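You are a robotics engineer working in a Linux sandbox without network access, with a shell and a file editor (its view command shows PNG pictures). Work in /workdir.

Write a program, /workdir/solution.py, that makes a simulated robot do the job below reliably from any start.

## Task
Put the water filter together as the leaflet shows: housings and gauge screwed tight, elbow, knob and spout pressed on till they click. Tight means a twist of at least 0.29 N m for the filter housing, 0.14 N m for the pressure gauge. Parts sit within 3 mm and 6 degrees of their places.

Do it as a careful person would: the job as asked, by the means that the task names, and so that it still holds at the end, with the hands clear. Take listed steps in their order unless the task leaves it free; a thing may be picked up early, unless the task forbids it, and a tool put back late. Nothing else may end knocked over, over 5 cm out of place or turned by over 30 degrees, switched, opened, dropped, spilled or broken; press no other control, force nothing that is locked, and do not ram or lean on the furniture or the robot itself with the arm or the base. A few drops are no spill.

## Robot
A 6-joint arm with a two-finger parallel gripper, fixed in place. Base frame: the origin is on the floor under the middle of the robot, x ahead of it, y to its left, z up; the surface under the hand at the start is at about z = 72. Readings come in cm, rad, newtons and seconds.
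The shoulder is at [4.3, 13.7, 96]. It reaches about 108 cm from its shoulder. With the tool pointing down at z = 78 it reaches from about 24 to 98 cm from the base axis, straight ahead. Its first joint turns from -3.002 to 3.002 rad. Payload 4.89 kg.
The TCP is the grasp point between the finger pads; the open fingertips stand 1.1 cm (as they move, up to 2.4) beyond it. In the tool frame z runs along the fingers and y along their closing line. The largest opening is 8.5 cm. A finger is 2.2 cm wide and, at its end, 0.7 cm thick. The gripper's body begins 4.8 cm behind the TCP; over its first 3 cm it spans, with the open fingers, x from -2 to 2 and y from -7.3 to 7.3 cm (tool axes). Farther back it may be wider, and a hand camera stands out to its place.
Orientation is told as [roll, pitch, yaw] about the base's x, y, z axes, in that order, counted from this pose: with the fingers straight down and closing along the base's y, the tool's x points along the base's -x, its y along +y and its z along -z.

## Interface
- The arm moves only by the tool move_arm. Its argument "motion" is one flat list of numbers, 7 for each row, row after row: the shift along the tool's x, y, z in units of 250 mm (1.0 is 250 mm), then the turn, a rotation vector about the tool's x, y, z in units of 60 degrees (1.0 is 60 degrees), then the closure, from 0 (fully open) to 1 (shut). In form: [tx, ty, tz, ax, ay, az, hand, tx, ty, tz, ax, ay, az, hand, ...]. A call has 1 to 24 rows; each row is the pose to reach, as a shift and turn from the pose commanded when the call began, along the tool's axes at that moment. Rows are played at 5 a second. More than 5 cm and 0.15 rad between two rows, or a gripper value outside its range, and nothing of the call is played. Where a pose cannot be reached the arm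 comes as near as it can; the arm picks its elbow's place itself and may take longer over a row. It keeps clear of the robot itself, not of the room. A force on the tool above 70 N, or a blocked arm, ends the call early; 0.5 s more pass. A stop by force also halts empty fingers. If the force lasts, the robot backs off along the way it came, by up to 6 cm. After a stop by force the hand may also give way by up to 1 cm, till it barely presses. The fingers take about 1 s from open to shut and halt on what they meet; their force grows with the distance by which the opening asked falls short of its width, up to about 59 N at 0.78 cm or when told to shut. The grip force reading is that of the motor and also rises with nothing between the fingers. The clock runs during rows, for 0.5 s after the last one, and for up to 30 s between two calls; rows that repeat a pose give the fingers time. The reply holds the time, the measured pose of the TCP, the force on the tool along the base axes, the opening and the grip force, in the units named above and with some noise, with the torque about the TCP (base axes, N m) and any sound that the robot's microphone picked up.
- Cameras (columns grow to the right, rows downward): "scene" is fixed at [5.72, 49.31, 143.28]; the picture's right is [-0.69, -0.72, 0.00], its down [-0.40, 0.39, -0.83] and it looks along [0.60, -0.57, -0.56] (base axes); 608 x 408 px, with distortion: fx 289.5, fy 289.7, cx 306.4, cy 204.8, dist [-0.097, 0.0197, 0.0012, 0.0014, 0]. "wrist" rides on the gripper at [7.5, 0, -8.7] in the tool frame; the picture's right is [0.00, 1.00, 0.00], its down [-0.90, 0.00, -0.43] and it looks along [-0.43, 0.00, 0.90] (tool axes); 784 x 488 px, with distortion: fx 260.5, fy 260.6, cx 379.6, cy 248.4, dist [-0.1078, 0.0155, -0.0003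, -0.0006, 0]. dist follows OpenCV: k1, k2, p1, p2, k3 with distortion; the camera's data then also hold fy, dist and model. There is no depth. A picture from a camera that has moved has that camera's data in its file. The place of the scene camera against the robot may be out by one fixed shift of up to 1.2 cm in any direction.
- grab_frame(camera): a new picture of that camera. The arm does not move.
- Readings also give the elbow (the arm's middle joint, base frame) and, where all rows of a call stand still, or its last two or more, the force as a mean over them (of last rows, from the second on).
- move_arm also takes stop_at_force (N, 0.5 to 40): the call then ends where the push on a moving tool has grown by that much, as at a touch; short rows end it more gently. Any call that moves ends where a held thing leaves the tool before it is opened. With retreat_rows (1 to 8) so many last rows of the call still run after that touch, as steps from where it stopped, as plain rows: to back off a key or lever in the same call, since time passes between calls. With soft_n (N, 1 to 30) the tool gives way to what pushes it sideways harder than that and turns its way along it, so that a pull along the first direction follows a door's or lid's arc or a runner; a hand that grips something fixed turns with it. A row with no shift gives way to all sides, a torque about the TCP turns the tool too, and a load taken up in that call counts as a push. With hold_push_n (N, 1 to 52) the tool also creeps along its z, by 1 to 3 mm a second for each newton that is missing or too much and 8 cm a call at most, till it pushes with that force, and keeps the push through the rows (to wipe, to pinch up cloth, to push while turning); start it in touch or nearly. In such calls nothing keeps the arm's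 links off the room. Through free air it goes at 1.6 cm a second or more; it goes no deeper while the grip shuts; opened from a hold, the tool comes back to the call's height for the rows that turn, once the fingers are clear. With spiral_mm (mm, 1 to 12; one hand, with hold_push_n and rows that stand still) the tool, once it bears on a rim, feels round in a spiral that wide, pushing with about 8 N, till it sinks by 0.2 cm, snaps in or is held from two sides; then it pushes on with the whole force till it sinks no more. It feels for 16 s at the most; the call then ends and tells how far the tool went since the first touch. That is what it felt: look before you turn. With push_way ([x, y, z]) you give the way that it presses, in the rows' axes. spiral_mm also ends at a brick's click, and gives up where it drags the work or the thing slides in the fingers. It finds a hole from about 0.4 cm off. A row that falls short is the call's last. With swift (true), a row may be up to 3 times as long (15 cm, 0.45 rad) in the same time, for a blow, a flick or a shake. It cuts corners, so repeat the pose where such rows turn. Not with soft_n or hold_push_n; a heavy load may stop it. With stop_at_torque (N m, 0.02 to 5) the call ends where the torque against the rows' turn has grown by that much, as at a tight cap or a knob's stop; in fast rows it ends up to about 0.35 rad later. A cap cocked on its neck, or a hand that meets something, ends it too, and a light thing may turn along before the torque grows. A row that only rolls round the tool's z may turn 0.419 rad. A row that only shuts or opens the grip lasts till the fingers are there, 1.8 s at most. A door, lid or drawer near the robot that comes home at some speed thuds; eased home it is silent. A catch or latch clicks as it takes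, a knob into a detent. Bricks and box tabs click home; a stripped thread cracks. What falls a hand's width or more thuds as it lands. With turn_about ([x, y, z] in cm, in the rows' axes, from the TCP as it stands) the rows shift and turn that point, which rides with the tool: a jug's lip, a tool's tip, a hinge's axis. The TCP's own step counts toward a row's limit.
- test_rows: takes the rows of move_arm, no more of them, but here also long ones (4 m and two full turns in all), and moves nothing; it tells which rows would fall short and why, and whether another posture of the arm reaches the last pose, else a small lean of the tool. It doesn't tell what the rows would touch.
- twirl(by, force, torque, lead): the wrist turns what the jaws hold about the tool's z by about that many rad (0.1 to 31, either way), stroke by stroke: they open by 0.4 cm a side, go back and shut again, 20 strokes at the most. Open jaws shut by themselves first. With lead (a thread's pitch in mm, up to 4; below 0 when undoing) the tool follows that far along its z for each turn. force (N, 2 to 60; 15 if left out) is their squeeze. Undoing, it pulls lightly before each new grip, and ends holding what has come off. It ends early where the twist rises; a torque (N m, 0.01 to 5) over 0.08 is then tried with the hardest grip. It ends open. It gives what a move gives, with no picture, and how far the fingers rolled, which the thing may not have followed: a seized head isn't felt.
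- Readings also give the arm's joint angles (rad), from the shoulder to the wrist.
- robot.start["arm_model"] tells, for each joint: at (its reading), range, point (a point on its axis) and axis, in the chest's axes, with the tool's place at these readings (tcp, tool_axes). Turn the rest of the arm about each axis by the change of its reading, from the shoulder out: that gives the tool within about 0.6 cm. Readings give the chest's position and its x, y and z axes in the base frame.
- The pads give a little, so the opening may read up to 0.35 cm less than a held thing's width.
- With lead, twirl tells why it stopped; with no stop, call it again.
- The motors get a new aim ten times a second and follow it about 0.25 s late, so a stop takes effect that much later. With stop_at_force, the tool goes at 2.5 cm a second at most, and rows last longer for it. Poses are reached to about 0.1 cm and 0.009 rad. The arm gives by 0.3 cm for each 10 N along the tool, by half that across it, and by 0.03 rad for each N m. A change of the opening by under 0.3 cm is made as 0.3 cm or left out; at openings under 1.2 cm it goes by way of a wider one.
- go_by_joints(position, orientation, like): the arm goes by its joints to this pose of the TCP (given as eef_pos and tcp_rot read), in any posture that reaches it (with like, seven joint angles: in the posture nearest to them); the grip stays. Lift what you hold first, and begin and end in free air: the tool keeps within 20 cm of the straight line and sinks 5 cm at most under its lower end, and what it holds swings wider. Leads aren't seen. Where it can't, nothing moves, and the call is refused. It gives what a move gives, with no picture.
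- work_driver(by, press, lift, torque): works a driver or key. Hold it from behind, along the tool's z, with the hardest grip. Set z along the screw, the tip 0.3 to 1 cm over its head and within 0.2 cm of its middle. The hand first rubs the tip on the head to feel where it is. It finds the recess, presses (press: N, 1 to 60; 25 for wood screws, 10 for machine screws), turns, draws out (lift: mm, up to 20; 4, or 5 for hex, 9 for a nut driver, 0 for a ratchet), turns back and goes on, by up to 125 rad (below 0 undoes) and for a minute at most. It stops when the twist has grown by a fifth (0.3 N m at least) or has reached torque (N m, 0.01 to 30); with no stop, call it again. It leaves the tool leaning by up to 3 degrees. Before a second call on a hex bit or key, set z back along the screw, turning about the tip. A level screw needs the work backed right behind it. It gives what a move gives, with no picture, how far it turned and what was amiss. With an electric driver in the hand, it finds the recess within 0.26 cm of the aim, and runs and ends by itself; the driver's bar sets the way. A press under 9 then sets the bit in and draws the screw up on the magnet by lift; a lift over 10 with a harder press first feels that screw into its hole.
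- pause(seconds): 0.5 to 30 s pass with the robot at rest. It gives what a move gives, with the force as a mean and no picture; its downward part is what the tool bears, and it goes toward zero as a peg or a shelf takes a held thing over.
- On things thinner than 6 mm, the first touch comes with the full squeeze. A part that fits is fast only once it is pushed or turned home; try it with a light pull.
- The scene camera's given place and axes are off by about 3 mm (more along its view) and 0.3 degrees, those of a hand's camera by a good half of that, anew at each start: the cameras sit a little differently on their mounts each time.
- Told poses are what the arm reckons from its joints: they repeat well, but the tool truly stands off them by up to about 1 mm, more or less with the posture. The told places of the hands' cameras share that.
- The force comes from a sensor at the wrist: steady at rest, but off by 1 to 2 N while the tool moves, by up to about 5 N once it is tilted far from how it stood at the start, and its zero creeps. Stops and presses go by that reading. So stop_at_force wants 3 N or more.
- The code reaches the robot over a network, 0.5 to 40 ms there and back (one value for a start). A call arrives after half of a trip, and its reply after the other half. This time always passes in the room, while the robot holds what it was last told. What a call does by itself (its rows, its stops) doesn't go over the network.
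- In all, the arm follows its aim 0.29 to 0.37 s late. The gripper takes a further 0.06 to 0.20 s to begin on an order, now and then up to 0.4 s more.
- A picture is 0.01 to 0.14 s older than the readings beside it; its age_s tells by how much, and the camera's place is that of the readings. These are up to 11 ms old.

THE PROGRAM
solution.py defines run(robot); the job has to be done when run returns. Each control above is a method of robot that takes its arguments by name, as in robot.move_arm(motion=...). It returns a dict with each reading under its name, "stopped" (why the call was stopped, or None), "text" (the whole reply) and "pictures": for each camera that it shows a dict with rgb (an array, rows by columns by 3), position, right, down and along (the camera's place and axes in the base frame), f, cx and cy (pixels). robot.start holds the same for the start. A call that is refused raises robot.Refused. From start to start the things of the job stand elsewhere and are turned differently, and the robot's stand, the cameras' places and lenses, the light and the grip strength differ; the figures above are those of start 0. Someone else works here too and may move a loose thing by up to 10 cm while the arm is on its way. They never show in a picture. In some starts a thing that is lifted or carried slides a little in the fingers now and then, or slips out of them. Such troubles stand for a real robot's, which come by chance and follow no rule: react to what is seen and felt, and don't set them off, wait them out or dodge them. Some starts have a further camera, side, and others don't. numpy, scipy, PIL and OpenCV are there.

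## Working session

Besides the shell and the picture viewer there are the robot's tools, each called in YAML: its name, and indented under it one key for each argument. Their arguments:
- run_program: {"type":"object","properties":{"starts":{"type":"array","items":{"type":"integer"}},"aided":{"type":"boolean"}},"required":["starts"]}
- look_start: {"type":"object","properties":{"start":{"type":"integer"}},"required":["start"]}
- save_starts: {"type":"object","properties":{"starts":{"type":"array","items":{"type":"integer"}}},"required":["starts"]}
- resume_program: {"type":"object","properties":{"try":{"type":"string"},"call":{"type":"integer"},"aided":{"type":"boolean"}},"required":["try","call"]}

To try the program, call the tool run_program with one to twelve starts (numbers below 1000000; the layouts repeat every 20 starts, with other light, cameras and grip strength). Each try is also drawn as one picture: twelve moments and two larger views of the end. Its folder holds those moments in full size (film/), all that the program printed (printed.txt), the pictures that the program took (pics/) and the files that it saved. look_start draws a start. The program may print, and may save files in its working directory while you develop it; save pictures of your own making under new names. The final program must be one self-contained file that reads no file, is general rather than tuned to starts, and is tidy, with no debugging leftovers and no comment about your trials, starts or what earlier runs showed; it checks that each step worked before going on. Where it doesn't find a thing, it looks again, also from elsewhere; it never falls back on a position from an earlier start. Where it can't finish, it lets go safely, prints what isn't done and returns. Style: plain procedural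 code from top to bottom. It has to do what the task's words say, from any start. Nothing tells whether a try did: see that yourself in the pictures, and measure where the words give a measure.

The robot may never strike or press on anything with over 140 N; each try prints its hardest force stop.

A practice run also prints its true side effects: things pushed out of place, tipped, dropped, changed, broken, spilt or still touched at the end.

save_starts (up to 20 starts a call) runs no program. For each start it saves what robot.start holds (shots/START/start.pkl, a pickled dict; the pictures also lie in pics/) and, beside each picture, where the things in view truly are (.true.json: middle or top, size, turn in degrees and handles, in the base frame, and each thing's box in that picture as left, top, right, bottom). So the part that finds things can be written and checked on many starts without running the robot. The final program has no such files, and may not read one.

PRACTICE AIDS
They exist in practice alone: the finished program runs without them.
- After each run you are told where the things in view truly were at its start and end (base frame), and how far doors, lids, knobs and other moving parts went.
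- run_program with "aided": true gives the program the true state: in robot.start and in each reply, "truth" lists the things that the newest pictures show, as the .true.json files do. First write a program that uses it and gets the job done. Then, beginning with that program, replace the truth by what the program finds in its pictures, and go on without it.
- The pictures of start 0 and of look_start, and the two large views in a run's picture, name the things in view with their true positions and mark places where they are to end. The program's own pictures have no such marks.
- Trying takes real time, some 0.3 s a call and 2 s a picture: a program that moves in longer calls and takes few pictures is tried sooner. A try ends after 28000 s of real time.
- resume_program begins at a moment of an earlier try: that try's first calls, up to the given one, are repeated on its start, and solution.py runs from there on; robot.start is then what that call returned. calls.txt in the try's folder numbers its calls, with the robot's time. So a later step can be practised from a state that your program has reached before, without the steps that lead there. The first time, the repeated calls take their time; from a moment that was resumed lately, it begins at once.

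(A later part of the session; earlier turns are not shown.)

```bash
cd /workdir && cat src/e_move.py src/g_grasp.py
```

```text
# ---------------------------------------------------------------- moving

ROWS_PER_CALL, ROW_SHIFT, ROW_TURN, ROW_ROLL = 24, 4.5, 0.14, 0.4
ABOVE_LOOSE_PARTS = 87.0
CHANCE = np.random.default_rng(0)


class Setback(Exception):
    """Something did not work out; the program recovers and tries the step again."""


def tool_pose(place, spin=0.0, lean=np.zeros(3)):
    return shift(*place) @ turn(lean) @ turn(spin * Z) @ DOWN


def lean_and_spin(pose):
    lean = unit(np.cross(-Z, pose[:3, 2])) * np.arccos(np.clip(-pose[2, 2], -1, 1))
    return lean, heading(turn(-lean) @ pose @ DOWN)


def leg(start, end, step=ROW_SHIFT):
    """Poses on the straight way, with the wrist rolling the way round that its joint allows."""
    (lean, spin), (end_lean, end_spin) = lean_and_spin(start), lean_and_spin(end)
    joints = posture(np.array([start, end]))
    sweep = np.diff(joints.pan - joints.roll)[0]
    sweep += wrap(end_spin - spin - sweep)
    way, tilt = end[:3, 3] - start[:3, 3], end_lean - lean
    count = int(max(np.linalg.norm(way) / step, (np.linalg.norm(tilt) + abs(sweep)) / ROW_TURN)) + 1
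    return np.array([tool_pose(start[:3, 3] + share * way, spin + share * sweep, lean + share * tilt)
                     for share in np.arange(1, count + 1) / count])


def note(reply):
    arm.reply = reply
    arm.measured = shift(*reply["eef_pos"]) @ turn(Rotation.from_euler("xyz", reply["tcp_rot"]).as_rotvec()) @ DOWN
    arm.heard += str(reply.get("heard", ""))
    return reply


def holding():
    return arm.reply["gripper_width"] > arm.opening + 0.12


def play(poses, **limits):
    """Sends the poses as rows. Returns whether they ran to their end, or False if one of the limits ended them."""
    for first in range(0, len(poses), ROWS_PER_CALL):
        chunk = np.array(poses[first:first + ROWS_PER_CALL])
        steps = np.linalg.inv(arm.pose) @ chunk
        rows = np.c_[steps[:, :3, 3] / 25, Rotation.from_matrix(steps[:, :3, :3]).as_rotvec() / (np.pi / 3),
                     np.full(len(steps), 1 - arm.opening / FULL_OPENING)]
        reply = note(arm.robot.move_arm(motion=rows.ravel().tolist(), **limits))
        fell_short = "out of reach" in reply["text"]
        arm.pose = arm.measured if reply["stopped"] or fell_short or "hold_push_n" in limits else chunk[-1]
        if arm.held and not holding():
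            arm.held = None
            raise Setback("the part slipped out of the fingers")
        if "left the tool" in (reply["stopped"] or ""):
            return play(leg(arm.pose, poses[-1], 1.0), **limits)
        if fell_short or (reply["stopped"] and not limits):
            raise Setback(reply["stopped"] or "a pose was out of reach")
        if reply["stopped"]:
            return False
    return True


def move(goal, step=ROW_SHIFT):
    play(leg(arm.pose, goal, step))


def settle(goal):
    """Goes to a pose in free air and takes out what the arm stands off it."""
    play([*leg(arm.pose, goal), goal])
    if np.linalg.norm(arm.measured[:3, 3] - goal[:3, 3]) > 0.1 or abs(arm.measured - goal)[:3, :3].max() > 0.01:
        arm.pose = arm.measured
        play([*leg(arm.pose, goal), goal])


def feel(goal, force=4.0, step=0.15):
    """Moves gently toward the goal. Returns whether the tool met something on the way."""
    return not play(leg(arm.pose, goal, step), stop_at_force=force)


def press_down(poses, force, **limits):
    """Plays the poses while the tool bears straight down with this force."""
    play(poses, hold_push_n=force, push_way=(-arm.pose[2, :3]).tolist(), **limits)


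def upward_force():
    return arm.reply["contact_force"][2]


def ease_off(zero, rest):
    """Rises till the tool presses down with no more than the given force."""
    if upward_force() - zero > rest + 1.5:
        move(shift(z=0.03 * (upward_force() - zero - rest)) @ arm.pose)


def set_opening(opening):
    if abs(opening - arm.opening) > 0.01:
        arm.opening = opening
        play([arm.pose])


def floors():
    return [block((*world.low, 0), (*world.high, TABLE))] + [tray[0] for tray in world.trays] + base_solids()[:1]


def obstacles(but=None):
    (front, right), (back, left) = world.low, world.high
    walls = [block((front - 50, right - 20, 0), (back + 20, right + 0.7, 200)),
             block((back - 0.3, right, 0), (back + 20, left + 50, 200))]
    parts = [part for part in world.parts if part is not but and part is not arm.held]
    return (walls + world.leaflet + [solid for tray in world.trays for solid in tray[1:]] + base_solids()[1:]
            + solids_of(parts + [part for part in fitted() if part.kind not in ["seal"]]))


def moving_spheres(opening, part=None):
    """Spheres on the hand and points on the part that it holds, in the tool frame."""
    load = outline_points(placed(part.grip, SHAPES[part.kind])) if part else np.zeros((0, 3))
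    load = load[::len(load) // 150 + 1]
    return np.vstack([hand_spheres(round(opening, 1)), np.c_[load, np.zeros(len(load))]])


def places_of(spheres, poses):
    return np.einsum("nij,kj->nki", poses[:, :3, :3], spheres[:, :3]) + poses[:, None, :3, 3]


def clearance(poses, spheres, solids):
    """For each pose the least gap between the arm and the solids; far below zero where it is out of reach."""
    joints = posture(poses)
    gaps = np.c_[distance(places_of(spheres, poses), solids, 7.0) - spheres[:, 3],
                 distance(joints.links, solids) - LINK_RADII - 1]
    return np.where(joints.reachable, gaps.min(1), -9)


def routes(start, goal):
    """The plain ways over the top, each a list of waypoints."""
    return [[goal]] + [[shift(*max(height - end[2, 3], 0) * Z - pull * unit((end[:3, 3] - SHOULDER) * (1, 1, 0))) @ end
                        for end in (start, goal)] + [goal]
                       for height, pull in product((80, 83, 87, 91, 95, 99, 103, 107), (0, 6, 14))]


def roundabout_route(start, goal):
    up, down = (shift(*CHANCE.uniform((-6, -4, 0), (1, 6, 16)) * (CHANCE.random() < 0.5 or Z)) for _ in range(2))
    return [up @ start, tool_pose(CHANCE.uniform((50, -15, 96), (75, 25, 112)), CHANCE.uniform(-2, 2)), down @ goal, goal]


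def travel(goal):
    """Goes to the goal by the cheapest of the routes that keep clear of all that is known.

    The empty hand goes high over the loose parts; a part is carried low, with room below it in case it slides.
    """
    spheres, solids = moving_spheres(arm.reply["gripper_width"], arm.held), obstacles() + floors()
    least = min(0.8, clearance(np.array([arm.pose, goal]), spheres, solids).min() - 0.15)
    plain, best_cost, best = routes(arm.pose, goal), np.inf, None
    for index, route in enumerate(plain + [roundabout_route(arm.pose, goal) for _ in range(200)]):
        if best and index >= len(plain):
            break
        poses = np.vstack([[arm.pose]] + [leg(a, b, 1.5) for a, b in zip([arm.pose] + route, route)])
        steps, joints = np.diff(poses[:, :3, 3], axis=0), posture(poses)
        lowest = (places_of(spheres, poses)[1:, :, 2] - spheres[:, 3]).min(1)
        toll = 0.1 * (lowest - TABLE) if arm.held else 3 * (lowest < ABOVE_LOOSE_PARTS)
        cost = np.linalg.norm(steps, axis=1).sum() + toll @ np.linalg.norm(steps[:, :2], axis=1)
        if cost < best_cost and joints.reachable[1:].all() and abs(np.diff(joints.roll)).max() < 1:
            gaps = clearance(poses[1:], spheres, solids)
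            cost += 6 * np.maximum((4.5 if arm.held else 2.5) - gaps, 0).sum()
            if cost < best_cost and gaps.min() > max(least, -1):
                best_cost, best = cost, route
    if best is None:
        raise Setback("no clear way was found")
    for waypoint in best[:-1]:
        if abs(waypoint - arm.pose).max() > 0.01:
            move(waypoint, 3.0 if arm.held else ROW_SHIFT)
    settle(goal)


# ---------------------------------------------------------------- grasping

MOST_TILT = 57 * DEG
APPROACH, LIFT, PUSH = 5.0, 3.0, 3.3
LEANS = np.array([0, 12, -12, 24, -24, 35, -35, 45, -45, 55, -55]) * DEG


def handle(point, width, squeeze, tube_axis=None, closing=None, cost=0.0, depth=1.1, slack=1.3):
    """A place to grip: across a tube from any side, or along one closing line. depth counts from the fingertips."""
    return SimpleNamespace(point=np.array(point, float), width=width, grip=max(width - squeeze, 0), opening=width + slack,
                           tube_axis=tube_axis, closing=closing, cost=cost, depth=depth)


HANDLES = {
    "seal": [handle(out * 2.53 + 0.25 * Z, 0.8, 0.8, closing=out, depth=0.17, slack=1.0) for out in circle(16)],
    "housing": [handle(height * Z, 5.6, 0.6, Z, cost=cost)
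                for height, cost in ((11.3, 0.2), (9.3, 0), (3.6, 0.3), (1.6, 0.4))],
    "gauge": [handle(2.4 * Z, 4.0, 0.45, Z)],
    "knob": [handle(1.3 * Z, 3.0, 0.9, Z)],
    "elbow": [handle((0.65, 0, 2.4), 3.3, 0.9, closing=X), handle(1.8 * Z, 2.0, 0.9, closing=Y, cost=3.0)]
             + [handle((0.65, 0, height), 3.3, 0.9, closing=X, cost=1.5, slack=0.7) for height in (1.7, 2.4, 3.0)]
             + [handle((side, 0, 1.6), 3.2, 0.9, closing=Z, cost=1.5 + abs(side), slack=0.8) for side in (-0.6, 0, 0.7)],
    "spout": [handle(10.4 * Z, 1.0, 1.0, closing=Y, slack=2.4), handle(1.6 * Z, 2.2, 0.9, Z)]
             + [handle(height * Z, 1.0, 1.0, Z, cost=height / 4) for height in (4.8, 7.5)]
             + [handle((a + b) / 2, 1.0, 1.0, unit(b - a), cost=2.5) for a, b in zip(HOOK[1::2], HOOK[2::2])],
    **{kind: [handle(8.4 * Z, 3.9, 0.4, Z), handle(7.0 * Z, 3.9, 0.4, Z, cost=0.2)] for kind in CARTRIDGES},
}


def awkwardness(poses):
    joints, tilt = posture(poses), np.arccos(np.clip(-poses[:, 2, 2], -1, 1))
    cost = 0.8 * tilt ** 2 + 0.06 * abs(joints.roll) + ramp(abs(joints.roll), 2.4, 3.0) + ramp(-joints.bend, -0.6, -0.3)
    return np.where(joints.reachable & (tilt < MOST_TILT), cost, np.inf)


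def alike(pose, other):
    """Whether two tool poses put the fingers in about the same places."""
    return np.linalg.norm((pose - other)[:3, 3]) < 1.8 and abs(pose[:3, 1] @ other[:3, 1]) > 0.92


def grasps(part, holds):
    """All ways to hold the part where it is, the handiest first."""
    found = []
    for hold in holds:
        if hold.closing is None:
            axis = part.pose[:3, :3] @ hold.tube_axis
            level = unit(np.cross(axis, Z if abs(axis[2]) < 0.97 else world.base[:3, 0]))
            closings = [turn(angle * axis)[:3, :3] @ level for angle in YAWS]
        else:
            closings = [sign * part.pose[:3, :3] @ hold.closing for sign in (1, -1)]
        for closing, lean in product(closings, LEANS[:1] if part.kind == "seal" else LEANS):
            if abs(closing[2]) < 0.7:
                along = turn(lean * closing)[:3, :3] @ unit(closing * closing[2] - Z)
                pose = shift(*apply(part.pose, hold.point) + (hold.depth - tip_depth(hold.width)) * along)
                pose[:3, :3] = np.transpose([np.cross(closing, along), closing, along])
                up = unit(Z - closing * closing[2])
                found += [SimpleNamespace(hold=hold, pose=shift(*rise * up) @ pose, cost=hold.cost + rise + closing[2] ** 2)
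                          for rise in ((0,) if part.kind == "seal" else (0, 0.25, 0.5, 0.75))]
    for grasp, cost in zip(found, awkwardness(np.array([grasp.pose for grasp in found])) if found else []):
        grasp.cost += cost + 2 * sum(alike(grasp.pose, failed) for failed in world.failed_grasps)
        grasp.relative = np.linalg.inv(part.pose) @ grasp.pose
    return sorted((grasp for grasp in found if grasp.cost < np.inf), key=lambda grasp: grasp.cost)


def crampedness(pose, hold, rise, solids):
    """Cost of the open hand's way along its fingers to this pose, and of the closed hand's way straight up from it."""
    opened, closed = moving_spheres(hold.opening), moving_spheres(hold.width)
    if min(clearance(pose[None], spheres, floors())[0] for spheres in (opened, closed)) < 0.04:
        return np.inf
    gap = clearance(np.array([pose @ shift(z=-back) for back in np.linspace(0, APPROACH, 4)]), opened, solids).min()
    if gap > 0.2:
        gap = min(gap, clearance(np.array([shift(z=up) @ pose for up in np.linspace(0, rise, 4)]), closed, solids).min())
    return 3 * max(1.3 - gap, 0) ** 2 if gap > 0.2 else np.inf


def plan(part, goals, rise=LIFT, most_lean=np.pi, handles=slice(None)):
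    """The best grasp that is clear both where the part is and at one of the goal poses, with that goal; or None."""
    solids, own = obstacles(but=part), solids_of([part])
    shape = outline_points(SHAPES[part.kind])
    goals = np.array([goal for goal in goals if distance(apply(goal, shape) + 0.3 * Z, solids, 1.0).min() > 0.1]).reshape(-1, 4, 4)
    best_cost, best = np.inf, None
    for grasp in grasps(part, HANDLES[part.kind][handles]) if len(goals) else []:
        if grasp.cost > best_cost - 0.1:
            break
        lean = np.arccos(np.clip(-grasp.relative[2, 2], -1, 1))
        costs = awkwardness(goals @ grasp.relative) + (3 * lean if most_lean < np.pi else 0) + grasp.cost
        if lean > most_lean or costs.min() > best_cost - 0.1:
            continue
        way = np.array([grasp.pose @ shift(z=-back) for back in (0, 1.5, 3)])
        if clearance(way, moving_spheres(grasp.hold.opening), own).min() < 0.15:
            continue
        costs += crampedness(grasp.pose, grasp.hold, LIFT, solids)
        for index in np.argsort(costs):
            if not costs[index] < best_cost - 0.1:
                break
            cost = costs[index] + crampedness(goals[index] @ grasp.relative, grasp.hold, rise, solids)
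            if cost < best_cost:
                best_cost, best = cost, (grasp, goals[index])
    return best


def back_away(length=APPROACH):
    move(arm.pose @ shift(z=-length))


def pick(part, grasp, views):
    set_opening(grasp.hold.opening)
    view, planned = look_from(grasp.pose @ shift(z=-APPROACH)), part.pose
    if not still_there(part, views, view):
        raise Setback(f"the {part.kind} has moved")
    pose = part.pose @ grasp.relative
    if part.kind not in KEYED:
        swing = Rotation.align_vectors([part.pose[:3, 2]], [planned[:3, 2]])[0].as_rotvec()
        part.pose = about(centre(part), swing) @ shift(*centre(part) - apply(planned, middle(part.kind))) @ planned
        pose = part.pose @ grasp.relative
    settle(pose @ shift(z=-APPROACH))
    world.failed_grasps.append(pose)
    zero, extra = upward_force(), 0.35 if part.kind == "seal" else 0.0
    if feel(pose @ shift(z=-1.0), 5.0, 0.5) or feel(pose @ shift(z=extra), 3.5, 0.15):
        if apply(np.linalg.inv(pose), arm.pose[:3, 3])[2] < -0.4:
            back_away()
            raise Setback(f"the fingers met something on their way to the {part.kind}")
    ease_off(zero, 0.5)
    set_opening(grasp.hold.grip)
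    if not (holding() and abs(arm.reply["gripper_width"] - grasp.hold.width) < 0.5):
        set_opening(grasp.hold.opening)
        back_away()
        raise Setback(f"the {part.kind} was not gripped")
    world.failed_grasps.clear()
    part.grip, part.hold = np.linalg.inv(arm.measured) @ part.pose, grasp.hold
    part.grip[1, 3] -= apply(part.grip, grasp.hold.point)[1]
    arm.held, arm.heard = part, ""
    part.seen_grip, _ = grip_seen(look(), part.grip, np.array([0.3, 0, 0.3]), 0.06, 1.0)


def lift():
    move(shift(z=LIFT) @ arm.pose, 1.5)


def grip_seen(view, guess, slack, swing, reach):
    """Where the picture has the held part in the tool frame, and how surely; it moves only in the plane of the pads."""
    spread, name = np.r_[slack + 0.003, 0.001, swing, 0.001], guise(arm.held)
    pose, support = fit_shape(CUES[name], view.tool @ guess, [view], [view.hand], spread, reach, view.tool[:3, :3])
    return np.linalg.inv(view.tool) @ pose, support + agreement(PATCHES[name], pose, [view], [view.hand])


def check_grip(view):
    """Takes account of it if the held part has clearly slid down in the fingers since the last picture of it."""
    part, down = arm.held, unit(-view.tool[2, :3] * (1, 0, 1))
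    fits = [grip_seen(view, shift(*drop * down) @ part.seen_grip, 0.1 * abs(down) + (0.04, 0, 0.04), 0.02, 0.25)
            for drop in np.arange(0, 4.1, 0.4)]
    seen, merit = max(fits, key=lambda fit: fit[1])
    if merit > max(fits[0][1] + 0.27, 0.65) and part.kind != "spout":
        drop = (apply(seen, middle(part.kind)) - apply(part.seen_grip, middle(part.kind))) @ down
        part.grip, part.seen_grip = shift(*drop * down) @ part.grip, seen


def holding_at(pose):
    """The tool pose that puts the held part at this pose."""
    return pose @ np.linalg.inv(arm.held.grip)


def let_go(opening=None, retreat=APPROACH):
    part, arm.held = arm.held, None
    part.pose = arm.measured @ part.grip
    set_opening(opening or part.hold.opening)
    if retreat:
        back_away(retreat)


def set_down(goal):
    """Stands or lays the held part on the table."""
    lift()
    check_grip(look_from(holding_at(shift(z=LIFT) @ goal)))
    settle(holding_at(shift(z=LIFT) @ goal))
    if not feel(holding_at(shift(z=0.8) @ goal), 4.0, 0.5):
        feel(holding_at(shift(z=-1.5) @ goal), 3.0, 0.1)
    let_go()


def push_clear(part):
    """Pushes a low part a little way toward more room with the shut fingertips. Tells whether it could."""
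    own, solids, spheres = solids_of([part]), obstacles(but=part), moving_spheres(0)
    points, body = outline_points(own), outline_points(own[:1])
    top, bottom = body[:, 2].max(), body[:, 2].min()
    hands = np.array([tool_pose(body.mean(0) * (1, 1, 0) + height * Z, spin, lean) @ shift(z=-tip_depth(0))
                      for height in (top - 0.8, max(top - 1.4, bottom + 0.5), (top + bottom) / 2)
                      for spin in YAWS for lean in [0 * X, *circle(8) * 20 * DEG, *circle(8) * 40 * DEG]])
    ways = circle(16) * PUSH
    room = sum(distance(points + share * ways[:, None], solids + floors()[-1:]).min(1) for share in (0.3, 0.6, 1))
    for way in ways[np.argsort(-room + CHANCE.normal(0, 0.3, len(ways)))[:7]] if top < TABLE + 7 else []:
        poses = hands.copy()
        for _ in range(30):
            poses[clearance(poses, spheres, own) < 0.3, :3, 3] -= 0.3 * unit(way)
        gaps = np.min([clearance(shift(*offset) @ poses, spheres, solids + floors())
                       for offset in (0 * Z, way / 2, way, 2 * Z, APPROACH * Z)], 0)
        stand_off = np.linalg.norm((poses - hands)[:, :3, 3], axis=1)
        costs = np.where(gaps > 0.2, awkwardness(poses) + 0.3 / np.maximum(gaps, 0.2) + stand_off, np.inf)
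        if costs.min() < np.inf:
            pose = poses[costs.argmin()]
            set_opening(0)
            travel(shift(z=APPROACH) @ pose)
            if feel(pose, 4.0, 0.3):
                move(shift(z=0.15) @ arm.pose)
            feel(shift(*way) @ arm.pose, 6.0, 0.3)
            move(shift(*APPROACH * Z - 0.2 * way) @ arm.pose)
            part.pose = shift(*0.8 * way) @ part.pose
            return True
    return False


def free_places(part):
    """A few places on the bare table with room around them, near the middle of the arm's range."""
    points = grid(np.arange(48, world.high[0] - 12, 2), np.arange(world.low[1] + 18, world.high[1] - 12, 2), [TABLE])
    points = points.reshape(-1, 3)
    room = distance(points + 0.3 * Z, obstacles(but=part) + floors()[1:], 11.0)
    rating = np.where(room > 5, room - 0.4 * np.linalg.norm(points - (60, 5, TABLE), axis=1), -99)
    places = []
    while len(places) < 4 and rating.max() > -99:
        places.append(points[rating.argmax()])
        rating[np.linalg.norm(points - places[-1], axis=1) < 7] = -99
    return places


def table_poses(part, rests, yaws):
    return [shift(*place) @ resting(part.kind, rest, yaw) for place, rest, yaw in product(free_places(part), rests, yaws)]


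def moved_poses(part):
    """Poses on free places in which the part rests just as it did."""
    return table_poses(part, [shift(*-part.pose[:3, 3]) @ part.pose], YAWS[::2])


def put_away():
    """Sets the held part down on a free place, or else where it was taken from."""
    part, goals = arm.held, moved_poses(arm.held)
    costs = [awkwardness(holding_at(goal)[None])[0] + crampedness(holding_at(goal), part.hold, LIFT, obstacles())
             for goal in goals]
    set_down((goals + [part.pose])[np.argmin(costs + [99])])
```

```bash
cd /workdir && cat src/h_fit.py src/i_run.py; cat harness.py devfull.py
```

```text
# ---------------------------------------------------------------- fitting the parts

HOVER = 3.5
THREADS = {"housing": SimpleNamespace(pitch=0.3, torque=0.48, notch=1 * DEG, width=5.6, height=11.6, lean=0.0),
           "gauge": SimpleNamespace(pitch=0.175, torque=0.24, notch=3 * DEG, width=4.0, height=2.6, lean=20 * DEG)}


def mouth_height():
    return (arm.measured @ arm.held.grip)[2, 3]


def at_height(height):
    """The present tool pose, raised or lowered to put the held part's mouth at this height."""
    return shift(z=height - (arm.pose @ arm.held.grip)[2, 3]) @ arm.pose


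def bring_over(step, yaw):
    """Carries the held part to just over its seat."""
    lift()
    hover = seat_pose(step, ENTRY[step.kind] + HOVER, yaw)
    check_grip(look_from(holding_at(hover)))
    settle(holding_at(hover))
    world.seat_tried = True


def aim_mouth(place):
    """Brings the held part's mouth to this place, as closely as the arm's play allows."""
    for gain in (1.0, 0.6, 0.5):
        miss = place - (arm.measured @ arm.held.grip)[:3, 3]
        if np.linalg.norm(miss * (1, 1, 0.3)) < 0.07:
            return
        move(shift(*miss * (gain * 0.7, gain * 0.7, gain)) @ arm.pose)


def slide_on(step):
    """Lowers the held part onto its seat; where it catches on the rim, the tool feels round for the hole."""
    entry, rest = ENTRY[step.kind], LANDING[step.kind]
    low_enough = min((entry + rest) / 2, rest + 1.5)
    if not feel(at_height(entry + 0.35), 4.0, 0.4):
        aim_mouth(seat_pose(step, entry + 0.35)[:3, 3])
    for width in (6, 11, 0):
        for height, pace in ((max(entry - 0.6, rest), 0.12), (rest + 0.6, 0.5), (rest - 0.8, 0.12)):
            if mouth_height() > height + 0.1 and feel(at_height(height), 4.0, pace):
                break
        else:
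            raise Setback(f"the {step.kind} has missed its seat")
        if mouth_height() < low_enough:
            return
        if width:
            press_down([arm.pose] * 2, 6, spiral_mm=width)
            if mouth_height() < low_enough or arm.heard:
                return
    raise Setback(f"the {step.kind} does not go onto its seat")


def push_seal_down(step):
    """Pushes a seal that hangs on its neck down with the open fingers, which also feel where it ends."""
    set_opening(4.9)
    seated, good = seat_pose(step, BASE_TOP + 0.48 + tip_depth(4.9))[:3, 3], 0
    for spin in np.array([0, 90, 45, -45, 20, -70, -20, 70, 0, 90]) * DEG:
        travel(tool_pose(seated + 3.5 * Z, spin))
        feel(tool_pose(seated - 0.45 * Z, spin), 7.0, 0.25)
        good = good + 1 if abs(arm.measured[2, 3] - seated[2]) < 0.25 else 0
        back_away(3.5)
        if good == 2:
            return
    raise Setback("the seal is not on its seat")


def press_home(step):
    """Presses the held part down till it clicks; if nothing is heard, a light pull tells whether it is fast."""
    zero = upward_force()
    for _ in range(30):
        if arm.heard or upward_force() - zero > 48:
            break
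        move(shift(z=-0.12) @ arm.pose)
    ease_off(zero, 4)
    if not arm.heard:
        ease_off(zero, 0)
        if not feel(shift(z=0.4) @ arm.pose, 6.0, 0.08):
            raise Setback(f"the {step.kind} does not click")


def twist():
    return arm.reply["moment"][2]


def on_thread(step, spin, turned):
    """The tool pose that holds a threaded part once it has been turned this far; it may lean away from the housings."""
    thread = THREADS[step.kind]
    mouth = max(LANDING[step.kind] - thread.pitch * turned / (2 * np.pi), step.home[2, 3])
    pose = tool_pose(seat_pose(step, mouth + thread.height)[:3, 3], spin, apply(turn(spin * Z), -thread.lean * Y))
    return pose @ shift(z=1.1 - tip_depth(thread.width))


def free_sweep(step):
    """The widest range of spins, up to nearly half a turn, in which the hand has room around the seated part."""
    spins = heading(world.base) + np.arange(-170, 171, 2) * DEG
    poses = np.array([on_thread(step, spin, np.inf) for spin in spins])
    width = THREADS[step.kind].width
    gaps = np.minimum(*(clearance(poses, moving_spheres(opening), obstacles()) for opening in (width, width + 0.7)))
    ranges = [(first, last) for first in range(len(spins)) for last in range(first + 5, min(first + 81, len(spins)))
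              if gaps[first:last + 1].min() > 0.6]
    if not ranges:
        raise Setback(f"there is no room to turn the {step.kind}")
    first, last = max(ranges, key=lambda ends: ends[1] - ends[0] - 0.01 * abs(sum(ends) - len(spins)))
    return spins[first], spins[last]


def stroke(step, start, end, slow=False, **limits):
    """Swings the hand between two states, each a spin and an angle that the part has been turned."""
    pace = ROW_TURN if slow or THREADS[step.kind].lean else ROW_ROLL
    states = np.linspace(start, end, int(abs(end[0] - start[0]) / pace) + 2)
    return play([on_thread(step, *state) for state in states], **limits)


def loosen_grip(thread):
    """Opens the fingers and returns what the twist reads with nothing held."""
    set_opening(thread.width + 0.7)
    play([arm.pose] * 3)
    return twist()


def screw_home(step):
    """Runs the part down its thread in long strokes, then tightens it notch by notch while reading the twist."""
    thread = THREADS[step.kind]
    full = (LANDING[step.kind] - step.home[2, 3]) / thread.pitch * 2 * np.pi
    low, high = free_sweep(step)
    spin, limit, snug_until, zero, tight = high, world.turned + 1.5 * full, 0.0, None, False
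    if np.linalg.norm((on_thread(step, high, 0) - arm.pose)[:3, 3]) > 3:
        set_opening(thread.width + 1.3)
        travel(on_thread(step, high, world.turned) @ shift(z=-APPROACH))
    settle(on_thread(step, high, world.turned))
    while not tight and world.turned < limit:
        turned = world.turned
        if spin < low + thread.notch:
            set_opening(thread.width + 0.7)
            stroke(step, (spin, turned), (high, turned))
            spin, zero = high, None
        if turned < snug_until:
            zero = loosen_grip(thread) if zero is None else zero
            set_opening(thread.width - 0.9)
            angle = thread.notch
            stroke(step, (spin, turned), (spin - angle, turned + angle))
            resisting, tight = twist() - zero > 0.08, twist() - zero > thread.torque
        else:
            set_opening(thread.width - 0.45)
            free = full - 40 * DEG - turned
            angle, near_end, zero = min(spin - low, max(free, 30 * DEG)), free < 20 * DEG, None
            resisting = not stroke(step, (spin, turned), (spin - angle, turned + angle), near_end,
                                   stop_at_torque=0.12 if near_end else 0.3)
            if resisting:
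                angle = (spin - lean_and_spin(arm.pose)[1] + 0.3) % (2 * np.pi) - 0.3
        spin, world.turned = spin - angle, turned + angle
        snug_until = world.turned + 12 * DEG if resisting else snug_until
    set_opening(thread.width + 0.7)
    back_away()
    if not tight or world.turned < full - np.pi / 2:
        raise Setback(f"the {step.kind} did not run down its thread")


# ---------------------------------------------------------------- the job

MOST_SETBACKS = 6
REST_PLACE = (58, 10, 108)


def seat_plan(part, step):
    """A grasp with which the part can go straight onto its seat, or None.

    The spout is held from above and across its hook, so that the pads turn it to a known direction.
    """
    height = ENTRY["seal"] + 1.2 if step.kind == "seal" else LANDING[step.kind]
    goals = [seat_pose(step, height, yaw) for yaw in ([0.0] if step.kind in KEYED else YAWS)]
    most_lean = np.pi if step.kind in ("knob", "elbow") else 14 * DEG
    return plan(part, goals, ENTRY[step.kind] + HOVER - height, most_lean, slice(1 if step.kind == "spout" else None))


def moving_plan(part):
    """A grasp with which the part can go to a free place just as it rests now, or None."""
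    return plan(part, moved_poses(part))


def table_plan(part, goals):
    """A grasp and a goal on the table; where the fingers are in the way, the part is let go just over it."""
    return plan(part, goals) or plan(part, [shift(z=0.7) @ goal for goal in goals])


def upright_plan(part, step):
    """A grasp and a goal that stand the part up, or None. The spout can only stand on its stud."""
    turns = np.arange(-135, 136, 15) * DEG
    if part.kind == "spout":
        return plan(part, [seat_pose(step, LANDING["spout"], yaw) for yaw in turns[3:-3]], handles=slice(1, 3))
    return table_plan(part, table_poses(part, [UPRIGHT], heading(world.base @ step.home) + turns))


def leads_on(part, step, pose):
    """Whether the part, were it at this pose, could be put on or stood up in one go."""
    now, part.pose = part.pose, pose
    found = seat_plan(part, step) or upright_plan(part, step)
    part.pose = now
    return bool(found)


def lying_plan(part, step):
    """A grasp and a goal that lay the part down so that it can be stood up next, or None."""
    for yaws in ((0, np.pi), (np.pi / 2, -np.pi / 2), YAWS[3::6]):
        goals, useless = table_poses(part, [LYING, LYING.T], yaws), part.pose
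        while True:
            goals = [goal for goal in goals if (abs(goal - useless) > (0.3, 0.3, 0.3, 2)).any()]
            found = table_plan(part, goals)
            if not found:
                break
            if leads_on(part, step, shift(z=TABLE - lowest_point(part.kind, found[1])) @ found[1]):
                return found
            useless = found[1]
    return None


def yaw_on_seat(step, goal):
    return heading(np.linalg.inv(world.base @ step.home) @ goal)


def restage(part, step, views):
    """Moves the part to where it is easier to take. Tells whether it could."""
    found = upright_plan(part, step) or lying_plan(part, step) or moving_plan(part)
    if found:
        grasp, goal = found
        pick(part, grasp, views)
        if part.kind == "spout" and goal[2, 2] > 0.9:
            bring_over(step, yaw_on_seat(step, goal))
            slide_on(step)
            let_go()
            part.pose = seat_pose(step, LANDING["spout"], yaw_on_seat(step, goal)) @ PARKED_LEAN
        else:
            set_down(goal)
    return bool(found)


def make_room(part):
    """Moves the nearest neighbour out of the part's way, if that is what hinders a grasp. Tells whether it did."""
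    everything, points = world.parts, spread_points(part)
    near = [other for other in everything if other is not part and distance(points, solids_of([other])).min() < 10]
    world.parts = [other for other in everything if not any(other is neighbour for neighbour in near)]
    hindered = near and moving_plan(part)
    world.parts = everything
    for other in sorted(near, key=lambda other: distance(points, solids_of([other])).min()) if hindered else []:
        if moving_plan(other):
            views = inspect(other)
            found = moving_plan(other)
            if found:
                pick(other, found[0], views)
                set_down(found[1])
                return True
    return False


def fetch(step, attempt):
    """Gets a part for the step into the hand, held so that it can go straight on. Returns its turn on the seat."""
    parts = [part for part in world.parts if part.kind == step.kind]
    if not parts:
        raise Setback(f"no {step.kind} is to be seen")
    if len(parts) > 1:
        parts.sort(key=lambda part: 0 if seat_plan(part, step) else 1 if upright_plan(part, step) else 2 if moving_plan(part) else 3)
    part = parts[attempt // 2 % len(parts)]
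    for _ in range(8):
        views = inspect(part)
        found = seat_plan(part, step)
        if found:
            pick(part, found[0], views)
            return yaw_on_seat(step, found[1])
        if not (restage(part, step, views) or make_room(part) or push_clear(part)):
            raise Setback(f"the {step.kind} cannot be gripped")
    raise Setback(f"the {step.kind} cannot be brought upright")


def put_on(step, attempt):
    """Brings a part for the step onto its seat and keeps hold of it."""
    follow_base()
    yaw = fetch(step, attempt)
    world.turned = 0.0
    if step.kind == "spout" and on_seat(arm.held, step):
        move(holding_at(seat_pose(step, LANDING["spout"] + 0.2)))
    elif step.kind == "seal":
        bring_over(step, yaw)
        feel(at_height(LANDING["seal"] - 0.4), 3.0, 0.15)
    else:
        bring_over(step, yaw)
        slide_on(step)


def do_step(step, attempt):
    """Carries out one step of the leaflet; a part that already sits on the seat only has to be made fast."""
    seated = [part for part in world.parts if on_seat(part, step)]
    if step.kind in PRESSED or not seated:
        put_on(step, attempt)
        seated = [arm.held]
    if step.kind in PRESSED:
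        press_home(step)
    if step.kind in THREADS and arm.held:
        play([about(seat_pose(step, 0)[:3, 3], -6 * DEG * Z) @ arm.pose])
        let_go(THREADS[step.kind].width + 0.7, 0)
    elif arm.held:
        let_go(1.4 if step.kind == "seal" else None)
    world.parts = [part for part in world.parts if part is not seated[0]]
    if step.kind == "seal":
        push_seal_down(step)
    elif step.kind in THREADS:
        screw_home(step)
    world.done.append(step)
    world.seat_tried = False


def begin(robot):
    vars(world).update(base=shift(500), low=np.array([0, -200]), high=np.array([200, 200]), trays=[], leaflet=[],
                       parts=[], done=[], failed_grasps=[], mount=np.eye(4), seat_tried=False, turned=0.0)
    vars(arm).update(robot=robot, held=None, heard="", opening=min(robot.start["gripper_width"], FULL_OPENING))
    note(robot.start)
    arm.pose = arm.measured
    arm.camera_seat = np.linalg.inv(arm.pose) @ told_pose(robot.grab_frame(camera="wrist")["pictures"]["wrist"])


def withdraw():
    """Rises clear of everything and empties the hand; the spout, which stands only on its stud, is left there."""
    if arm.held and on_seat(arm.held, STEPS[-1]):
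        let_go()
    elif holding() and not arm.held:
        set_opening(min(arm.reply["gripper_width"] + 0.8, FULL_OPENING))
    ways = leg(arm.pose, shift(z=max(100 - arm.pose[2, 3], 0)) @ arm.pose, 2.0)
    play(ways[np.cumprod(posture(ways).reachable) > 0])
    if arm.held:
        put_away()


def run(robot):
    begin(robot)
    setbacks = 0
    while len(world.done) < len(STEPS) and setbacks < MOST_SETBACKS:
        try:
            if setbacks or not world.done:
                withdraw()
                survey()
            do_step(STEPS[len(world.done)], setbacks)
            setbacks = 0
        except (Setback, robot.Refused) as trouble:
            print(f"Step {len(world.done) + 1}: {trouble}")
            setbacks += 1
    try:
        withdraw()
        travel(tool_pose(REST_PLACE))
    except (Setback, robot.Refused) as trouble:
        print(f"While clearing the hand: {trouble}")
    missing = [step.kind for step in STEPS[len(world.done):]]
    print("Not fitted: " + ", ".join(missing) if missing else "The water filter is put together.")
"""dev only: logging wrappers round sol.py"""
import sys,os,time,pickle,traceback,copy
sys.path.insert(0,'/workdir')
import numpy as np, sol
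from sol import *
LOG=open('log.txt','w'); N={'calls':0,'pics':0}; TRUTH={}
def log(*a): print(*a,file=LOG,flush=True)
f2=lambda v:'['+' '.join('%.2f'%x for x in np.ravel(v))+']'
NAME={'seal':'seal','housing':'filter housing','gauge':'gauge','knob':'knob','elbow':'elbow','spout':'spout','sediment':'sediment','carbon':'carbon','softener':'softener'}
CAM=[]
LAST={}
def jumps(T,n): pass
class Spy:
    def __init__(s,r): s.r=r; s.start=r.start; s.Refused=r.Refused; s.rec=[]
    def __getattr__(s,n):
        def call(**kw):
            rep=getattr(s.r,n)(**kw); N['calls']+=1
            if n=='grab_frame': N['pics']+=1; CAM[:]=[rep['pictures']['wrist']]
            if 'truth' in rep: jumps(rep['truth'],n); TRUTH['now']=rep['truth']
            if n=='move_arm' and ('spiral_mm' in kw or rep.get('heard')): log('NOTE',N['calls'],kw.get('spiral_mm'),rep.get('heard'),f2(rep['contact_force']),(rep['stopped'] or '')[:50])
            if n=='move_arm':
                k={a:b for a,b in kw.items() if a!='motion'}
                log('    #%d'%N['calls'],len(kw['motion'])//7,k or '',f2(rep['eef_pos']),'r',f2(np.degrees(rep['tcp_rot'])),'F',f2(rep['contact_force']),'M',f2(rep['moment']),'w',rep['gripper_width'],rep['finger_force'],(rep['stopped'] or '')[:60],rep.get('heard',''))
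            return rep
        return call
def true_of(kind,c):
    T=[t for t in TRUTH.get('now',[]) if NAME.get(kind,kind) in t['name']]
    return min(T,key=lambda t:np.linalg.norm(np.array(t['centre'])-c)) if T else None
def cmp(kind,pose):
    c=apply(pose,middle(kind)); t=true_of(kind,c)
    s='%s c%s tilt %.1f head %.1f'%(kind,f2(c),np.degrees(np.arccos(np.clip(pose[2,2],-1,1))),np.degrees(heading(pose)))
    if t: s+=' ERR%s ttilt %.1f tyaw %.1f'%(f2(c-t['centre']),t['tilt'],t['yaw'])
    return s
SNAP=[]
def slim(v): 
    return dict(n=v.n,tool=v.tool,opening=v.opening)
def snap(tag,**kw):
    w={k:v for k,v in vars(world).items() if k!='sample_view'}
    SNAP.append(dict(tag=tag,call=N['calls'],world=copy.deepcopy(w),held=copy.deepcopy(arm.held),truth=TRUTH.get('now'),arm=(arm.pose,arm.opening),**copy.deepcopy(kw)))
    pickle.dump(SNAP,open('snap.pk','wb'))
def wrap_fn(name,before=None,after=None):
    f=getattr(sol,name)
    def g(*a,**k):
        if before: before(*a,**k)
        t=time.process_time(); r=f(*a,**k)
        if after: after(r,time.process_time()-t,*a,**k)
        return r
    setattr(sol,name,g)
VIEWS=[]
def a_look(v,t):
    v.n=N['pics']; v.opening=arm.reply['gripper_width']; v.truth=TRUTH.get('now'); VIEWS.append(dict(slim(v),truth=v.truth,call=N['calls'])); pickle.dump(VIEWS,open('views.pk','wb')); log('    pic',v.n)
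wrap_fn('look',after=a_look)
def a_survey(r,t):
    b=true_of('filter base',world.base[:3,3])
    log('SURVEY %.0fs'%t,'base',f2(world.base[:2,3]),'%.2f'%np.degrees(heading(world.base)),b and (b['centre'],b['yaw']),'mount',f2(world.mount[:3,3]),f2(np.degrees(Rotation.from_matrix(world.mount[:3,:3]).as_rotvec())))
    log('  ',' '.join('%s%.2f'%(p.kind[:4],p.merit) for p in world.parts)); snap('survey')
wrap_fn('survey',after=a_survey)
def a_insp(r,t,p): log('INSPECT %.0fs'%t,cmp(p.kind,p.pose),'merit %.2f sup %.2f agr %.2f'%(p.merit,p.support,p.score),[v.n for v in r]); snap('inspect',part=p,views=[v.n for v in r])
wrap_fn('inspect',after=a_insp)
def a_plan(r,t,p,*a,**k):
    if not r: log('PLAN none %.1fs'%t); return
    g,goal=r; tl=lambda P:'tilt %.0f spin %.0f'%(np.degrees(np.arccos(np.clip(-P[2,2],-1,1))),np.degrees(lean_and_spin(P)[1]))
    log('PLAN %.1fs'%t,'hold',f2(g.hold.point),'cost %.2f'%g.cost,tl(g.pose),'->',f2(goal[:3,3]),tl(goal@g.relative))
wrap_fn('plan',after=a_plan)
def a_still(r,t,p,views,view): log('HOVER',r,cmp(p.kind,p.pose),'sup %.2f agr %.2f/%.2f'%(p.support,agreement(PATCHES[guise(p)],p.pose,[view],masks_for(p,[view],around(p))),p.score),view.n); snap('hover',part=p,views=[v.n for v in views+[view]])
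wrap_fn('still_there',after=a_still)
def b_grip(view): N['grip']=arm.held.grip; N['seen']=arm.held.seen_grip; snap('grip',views=[view.n])
def a_pick(r,t,p,*a): snap('ref',views=[N['pics']]); log('REF',cmp(p.kind,arm.measured@p.grip),'w',arm.reply['gripper_width'])
wrap_fn('pick',after=a_pick)
def a_grip(r,t,view):
    p=arm.held
    log('GRIP',view.n,'kept' if p.grip is N['grip'] else 'CHANGED from '+cmp(p.kind,view.tool@N['grip'])+' to',cmp(p.kind,view.tool@p.grip))
wrap_fn('check_grip',b_grip,a_grip)
def b_step(step,*a): log('STEP',len(world.done),step.kind,'call',N['calls'],'cpu %.0f'%time.process_time()); snap('step')
wrap_fn('do_step',b_step)
def a_play(r,t,poses,**k):
    log('    #   e',f2(arm.measured[:3,3]-poses[-1][:3,3]),f2(np.degrees(Rotation.from_matrix(arm.measured[:3,:3]@poses[-1][:3,:3].T).as_rotvec())))
wrap_fn('play',after=a_play)
wrap_fn('mouth_evidence',after=lambda r,t,*a:log('MOUTH %.3f'%r))
def a_above(r,t):
    b=true_of('filter base',world.base[:3,3]); p,sup=r
    log('BASE sup %.2f'%sup,'seen',f2(p[:2,3]),'%.2f'%np.degrees(heading(p)),'known',f2(world.base[:2,3]),'%.2f'%np.degrees(heading(world.base)),b and (b['centre'][:2],b['yaw']))
wrap_fn('base_from_above',after=a_above)
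wrap_fn('find_on_seat',after=lambda r,t,st,v:log('ONSEAT %.0fs'%t,[cmp(p.kind,p.pose)+' merit %.2f'%p.merit for p in r]))
wrap_fn('slide_on',after=lambda r,t,st:log('LANDED %.2f'%mouth_height()))
wrap_fn('push_clear',after=lambda r,t,p:log('DRAG',r))
wrap_fn('press_home',after=lambda r,t,st:log('PRESSED',arm.heard))
def b_with(): log('WITHDRAW call',N['calls'],'held',arm.held and arm.held.kind)
wrap_fn('withdraw',b_with)
def _print(*a): log('PRINT',*a); print(*a)
sol.print=_print
wrap_fn('screw_home',after=lambda r,t,*a:log('TURNED %.0f'%np.degrees(world.turned)))
def restore(folder,call):
    S=[s for s in pickle.load(open(folder+'/snap.pk','rb')) if s['call']<=call][-1]
    world.failed_grasps=[]; vars(world).update(S['world']); world.done=STEPS[:len(world.done)]; arm.pose,arm.opening=S['arm']
    N['calls']=call+1; v=sol.look(); world.sample_view=sol.make_view(dict(CAM[0]),v.tool,0.)
import sys; sys.path.insert(0,'/workdir')
from harness import *
def run(robot):
    t0=time.time()
    try:
        sol.run(Spy(robot))
    except Exception as e:
        log(traceback.format_exc()[-1500:]); print(repr(e))
    print(N['calls'],N['pics'],'cpu',time.process_time(),'wall %.0f %.0f'%(t0%1e5,time.time()-t0),'rss',__import__('resource').getrusage(0).ru_maxrss//1024)
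```

run_program:
  starts: [38,28]
  aided: true

```text
start 38: the program ran to its end; ended at 403 s after 245 calls; force stops 0; side effects: none; picture: runs/033_start38/film.png
truly, at the start (base frame, cm): filter base middle [72.2, -6.6, 75.4], turned -90.0 degrees; housing seal middle [59.2, 29.5, 73.6], turned -90.0 degrees; sediment cartridge middle [59.3, -53.0, 77.2], turned 143.0 degrees; housing seal middle [59.2, 22.4, 73.6], turned -90.0 degrees; carbon cartridge middle [71.2, -42.8, 77.8], turned -90.0 degrees; housing seal middle [59.2, 15.3, 73.6], turned -90.0 degrees; softener cartridge middle [57.2, -17.0, 77.2], turned -168.0 degrees; filter housing middle [71.2, 29.9, 79.0], turned -90.0 degrees; filter housing middle [67.2, 22.4, 79.0], turned -90.0 degrees; filter housing middle [47.1, -9.8, 74.8], turned 33.0 degrees; inlet elbow middle [65.5, -44.8, 73.5], turned 80.0 degrees; pressure gauge middle [63.3, -28.0, 74.3], turned -18.0 degrees; valve knob middle [76.9, -31.6, 73.7], turned 118.0 degrees; swan spout middle [77.0, -49.4, 72.8], turned 6.0 degrees; leaflet middle [90.0, -3.7, 85.3], turned -89.0 degrees; draining tray middle [63.7, -35.6, 72.9], turned -90.0 degrees
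truly, at the end (base frame, cm): filter base middle [72.2, -6.6, 75.4], turned -90.0 degrees; housing seal middle [59.2, 29.5, 73.6], turned -90.0 degrees; sediment cartridge middle [59.3, -53.0, 77.2], turned 143.0 degrees; housing seal middle [59.2, 22.4, 73.6], turned -90.0 degrees; carbon cartridge middle [56.0, 0.6, 77.2], turned -60.0 degrees; housing seal middle [59.2, 15.3, 73.6], turned -90.0 degrees; softener cartridge middle [57.2, -17.0, 77.2], turned -168.0 degrees; filter housing middle [71.2, 29.9, 79.0], turned -90.0 degrees; filter housing middle [67.2, 22.4, 79.0], turned -90.0 degrees; filter housing middle [47.1, -9.8, 74.8], turned 33.0 degrees; inlet elbow middle [67.8, 5.2, 77.4], turned -91.0 degrees; pressure gauge middle [63.3, -28.0, 74.3], turned -18.0 degrees; valve knob middle [86.0, -31.5, 73.1], turned 133.0 degrees; swan spout middle [77.0, -49.4, 72.8], turned 6.0 degrees; leaflet middle [90.0, -3.7, 85.3], turned -89.0 degrees; draining tray middle [63.7, -35.6, 72.9], turned -90.0 degrees

start 28: the program ran to its end; ended at 387 s after 234 calls; force stops 0; side effects: none; picture: runs/033_start28/film.png
truly, at the start (base frame, cm): filter base middle [81.4, 14.2, 75.4], turned -89.0 degrees; housing seal middle [68.5, 50.2, 73.6], turned -95.0 degrees; sediment cartridge middle [69.0, 8.1, 77.2], turned -180.0 degrees; housing seal middle [67.9, 43.1, 73.6], turned -95.0 degrees; carbon cartridge middle [81.2, -21.1, 77.8], turned -39.0 degrees; housing seal middle [67.3, 36.0, 73.6], turned -95.0 degrees; softener cartridge middle [61.2, 13.9, 77.2], turned -96.0 degrees; filter housing middle [80.5, 49.6, 79.0], turned -95.0 degrees; filter housing middle [75.9, 42.5, 79.0], turned -95.0 degrees; filter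 housing middle [53.5, 22.7, 74.8], turned 75.0 degrees; inlet elbow middle [99.2, -7.7, 72.9], turned 27.0 degrees; pressure gauge middle [75.1, -7.2, 74.3], turned -113.0 degrees; valve knob middle [95.3, -14.2, 73.1], turned -60.0 degrees; swan spout middle [78.5, -30.5, 73.4], turned 144.0 degrees; draining tray middle [72.7, -17.3, 72.9], turned -94.0 degrees
truly, at the end (base frame, cm):
```

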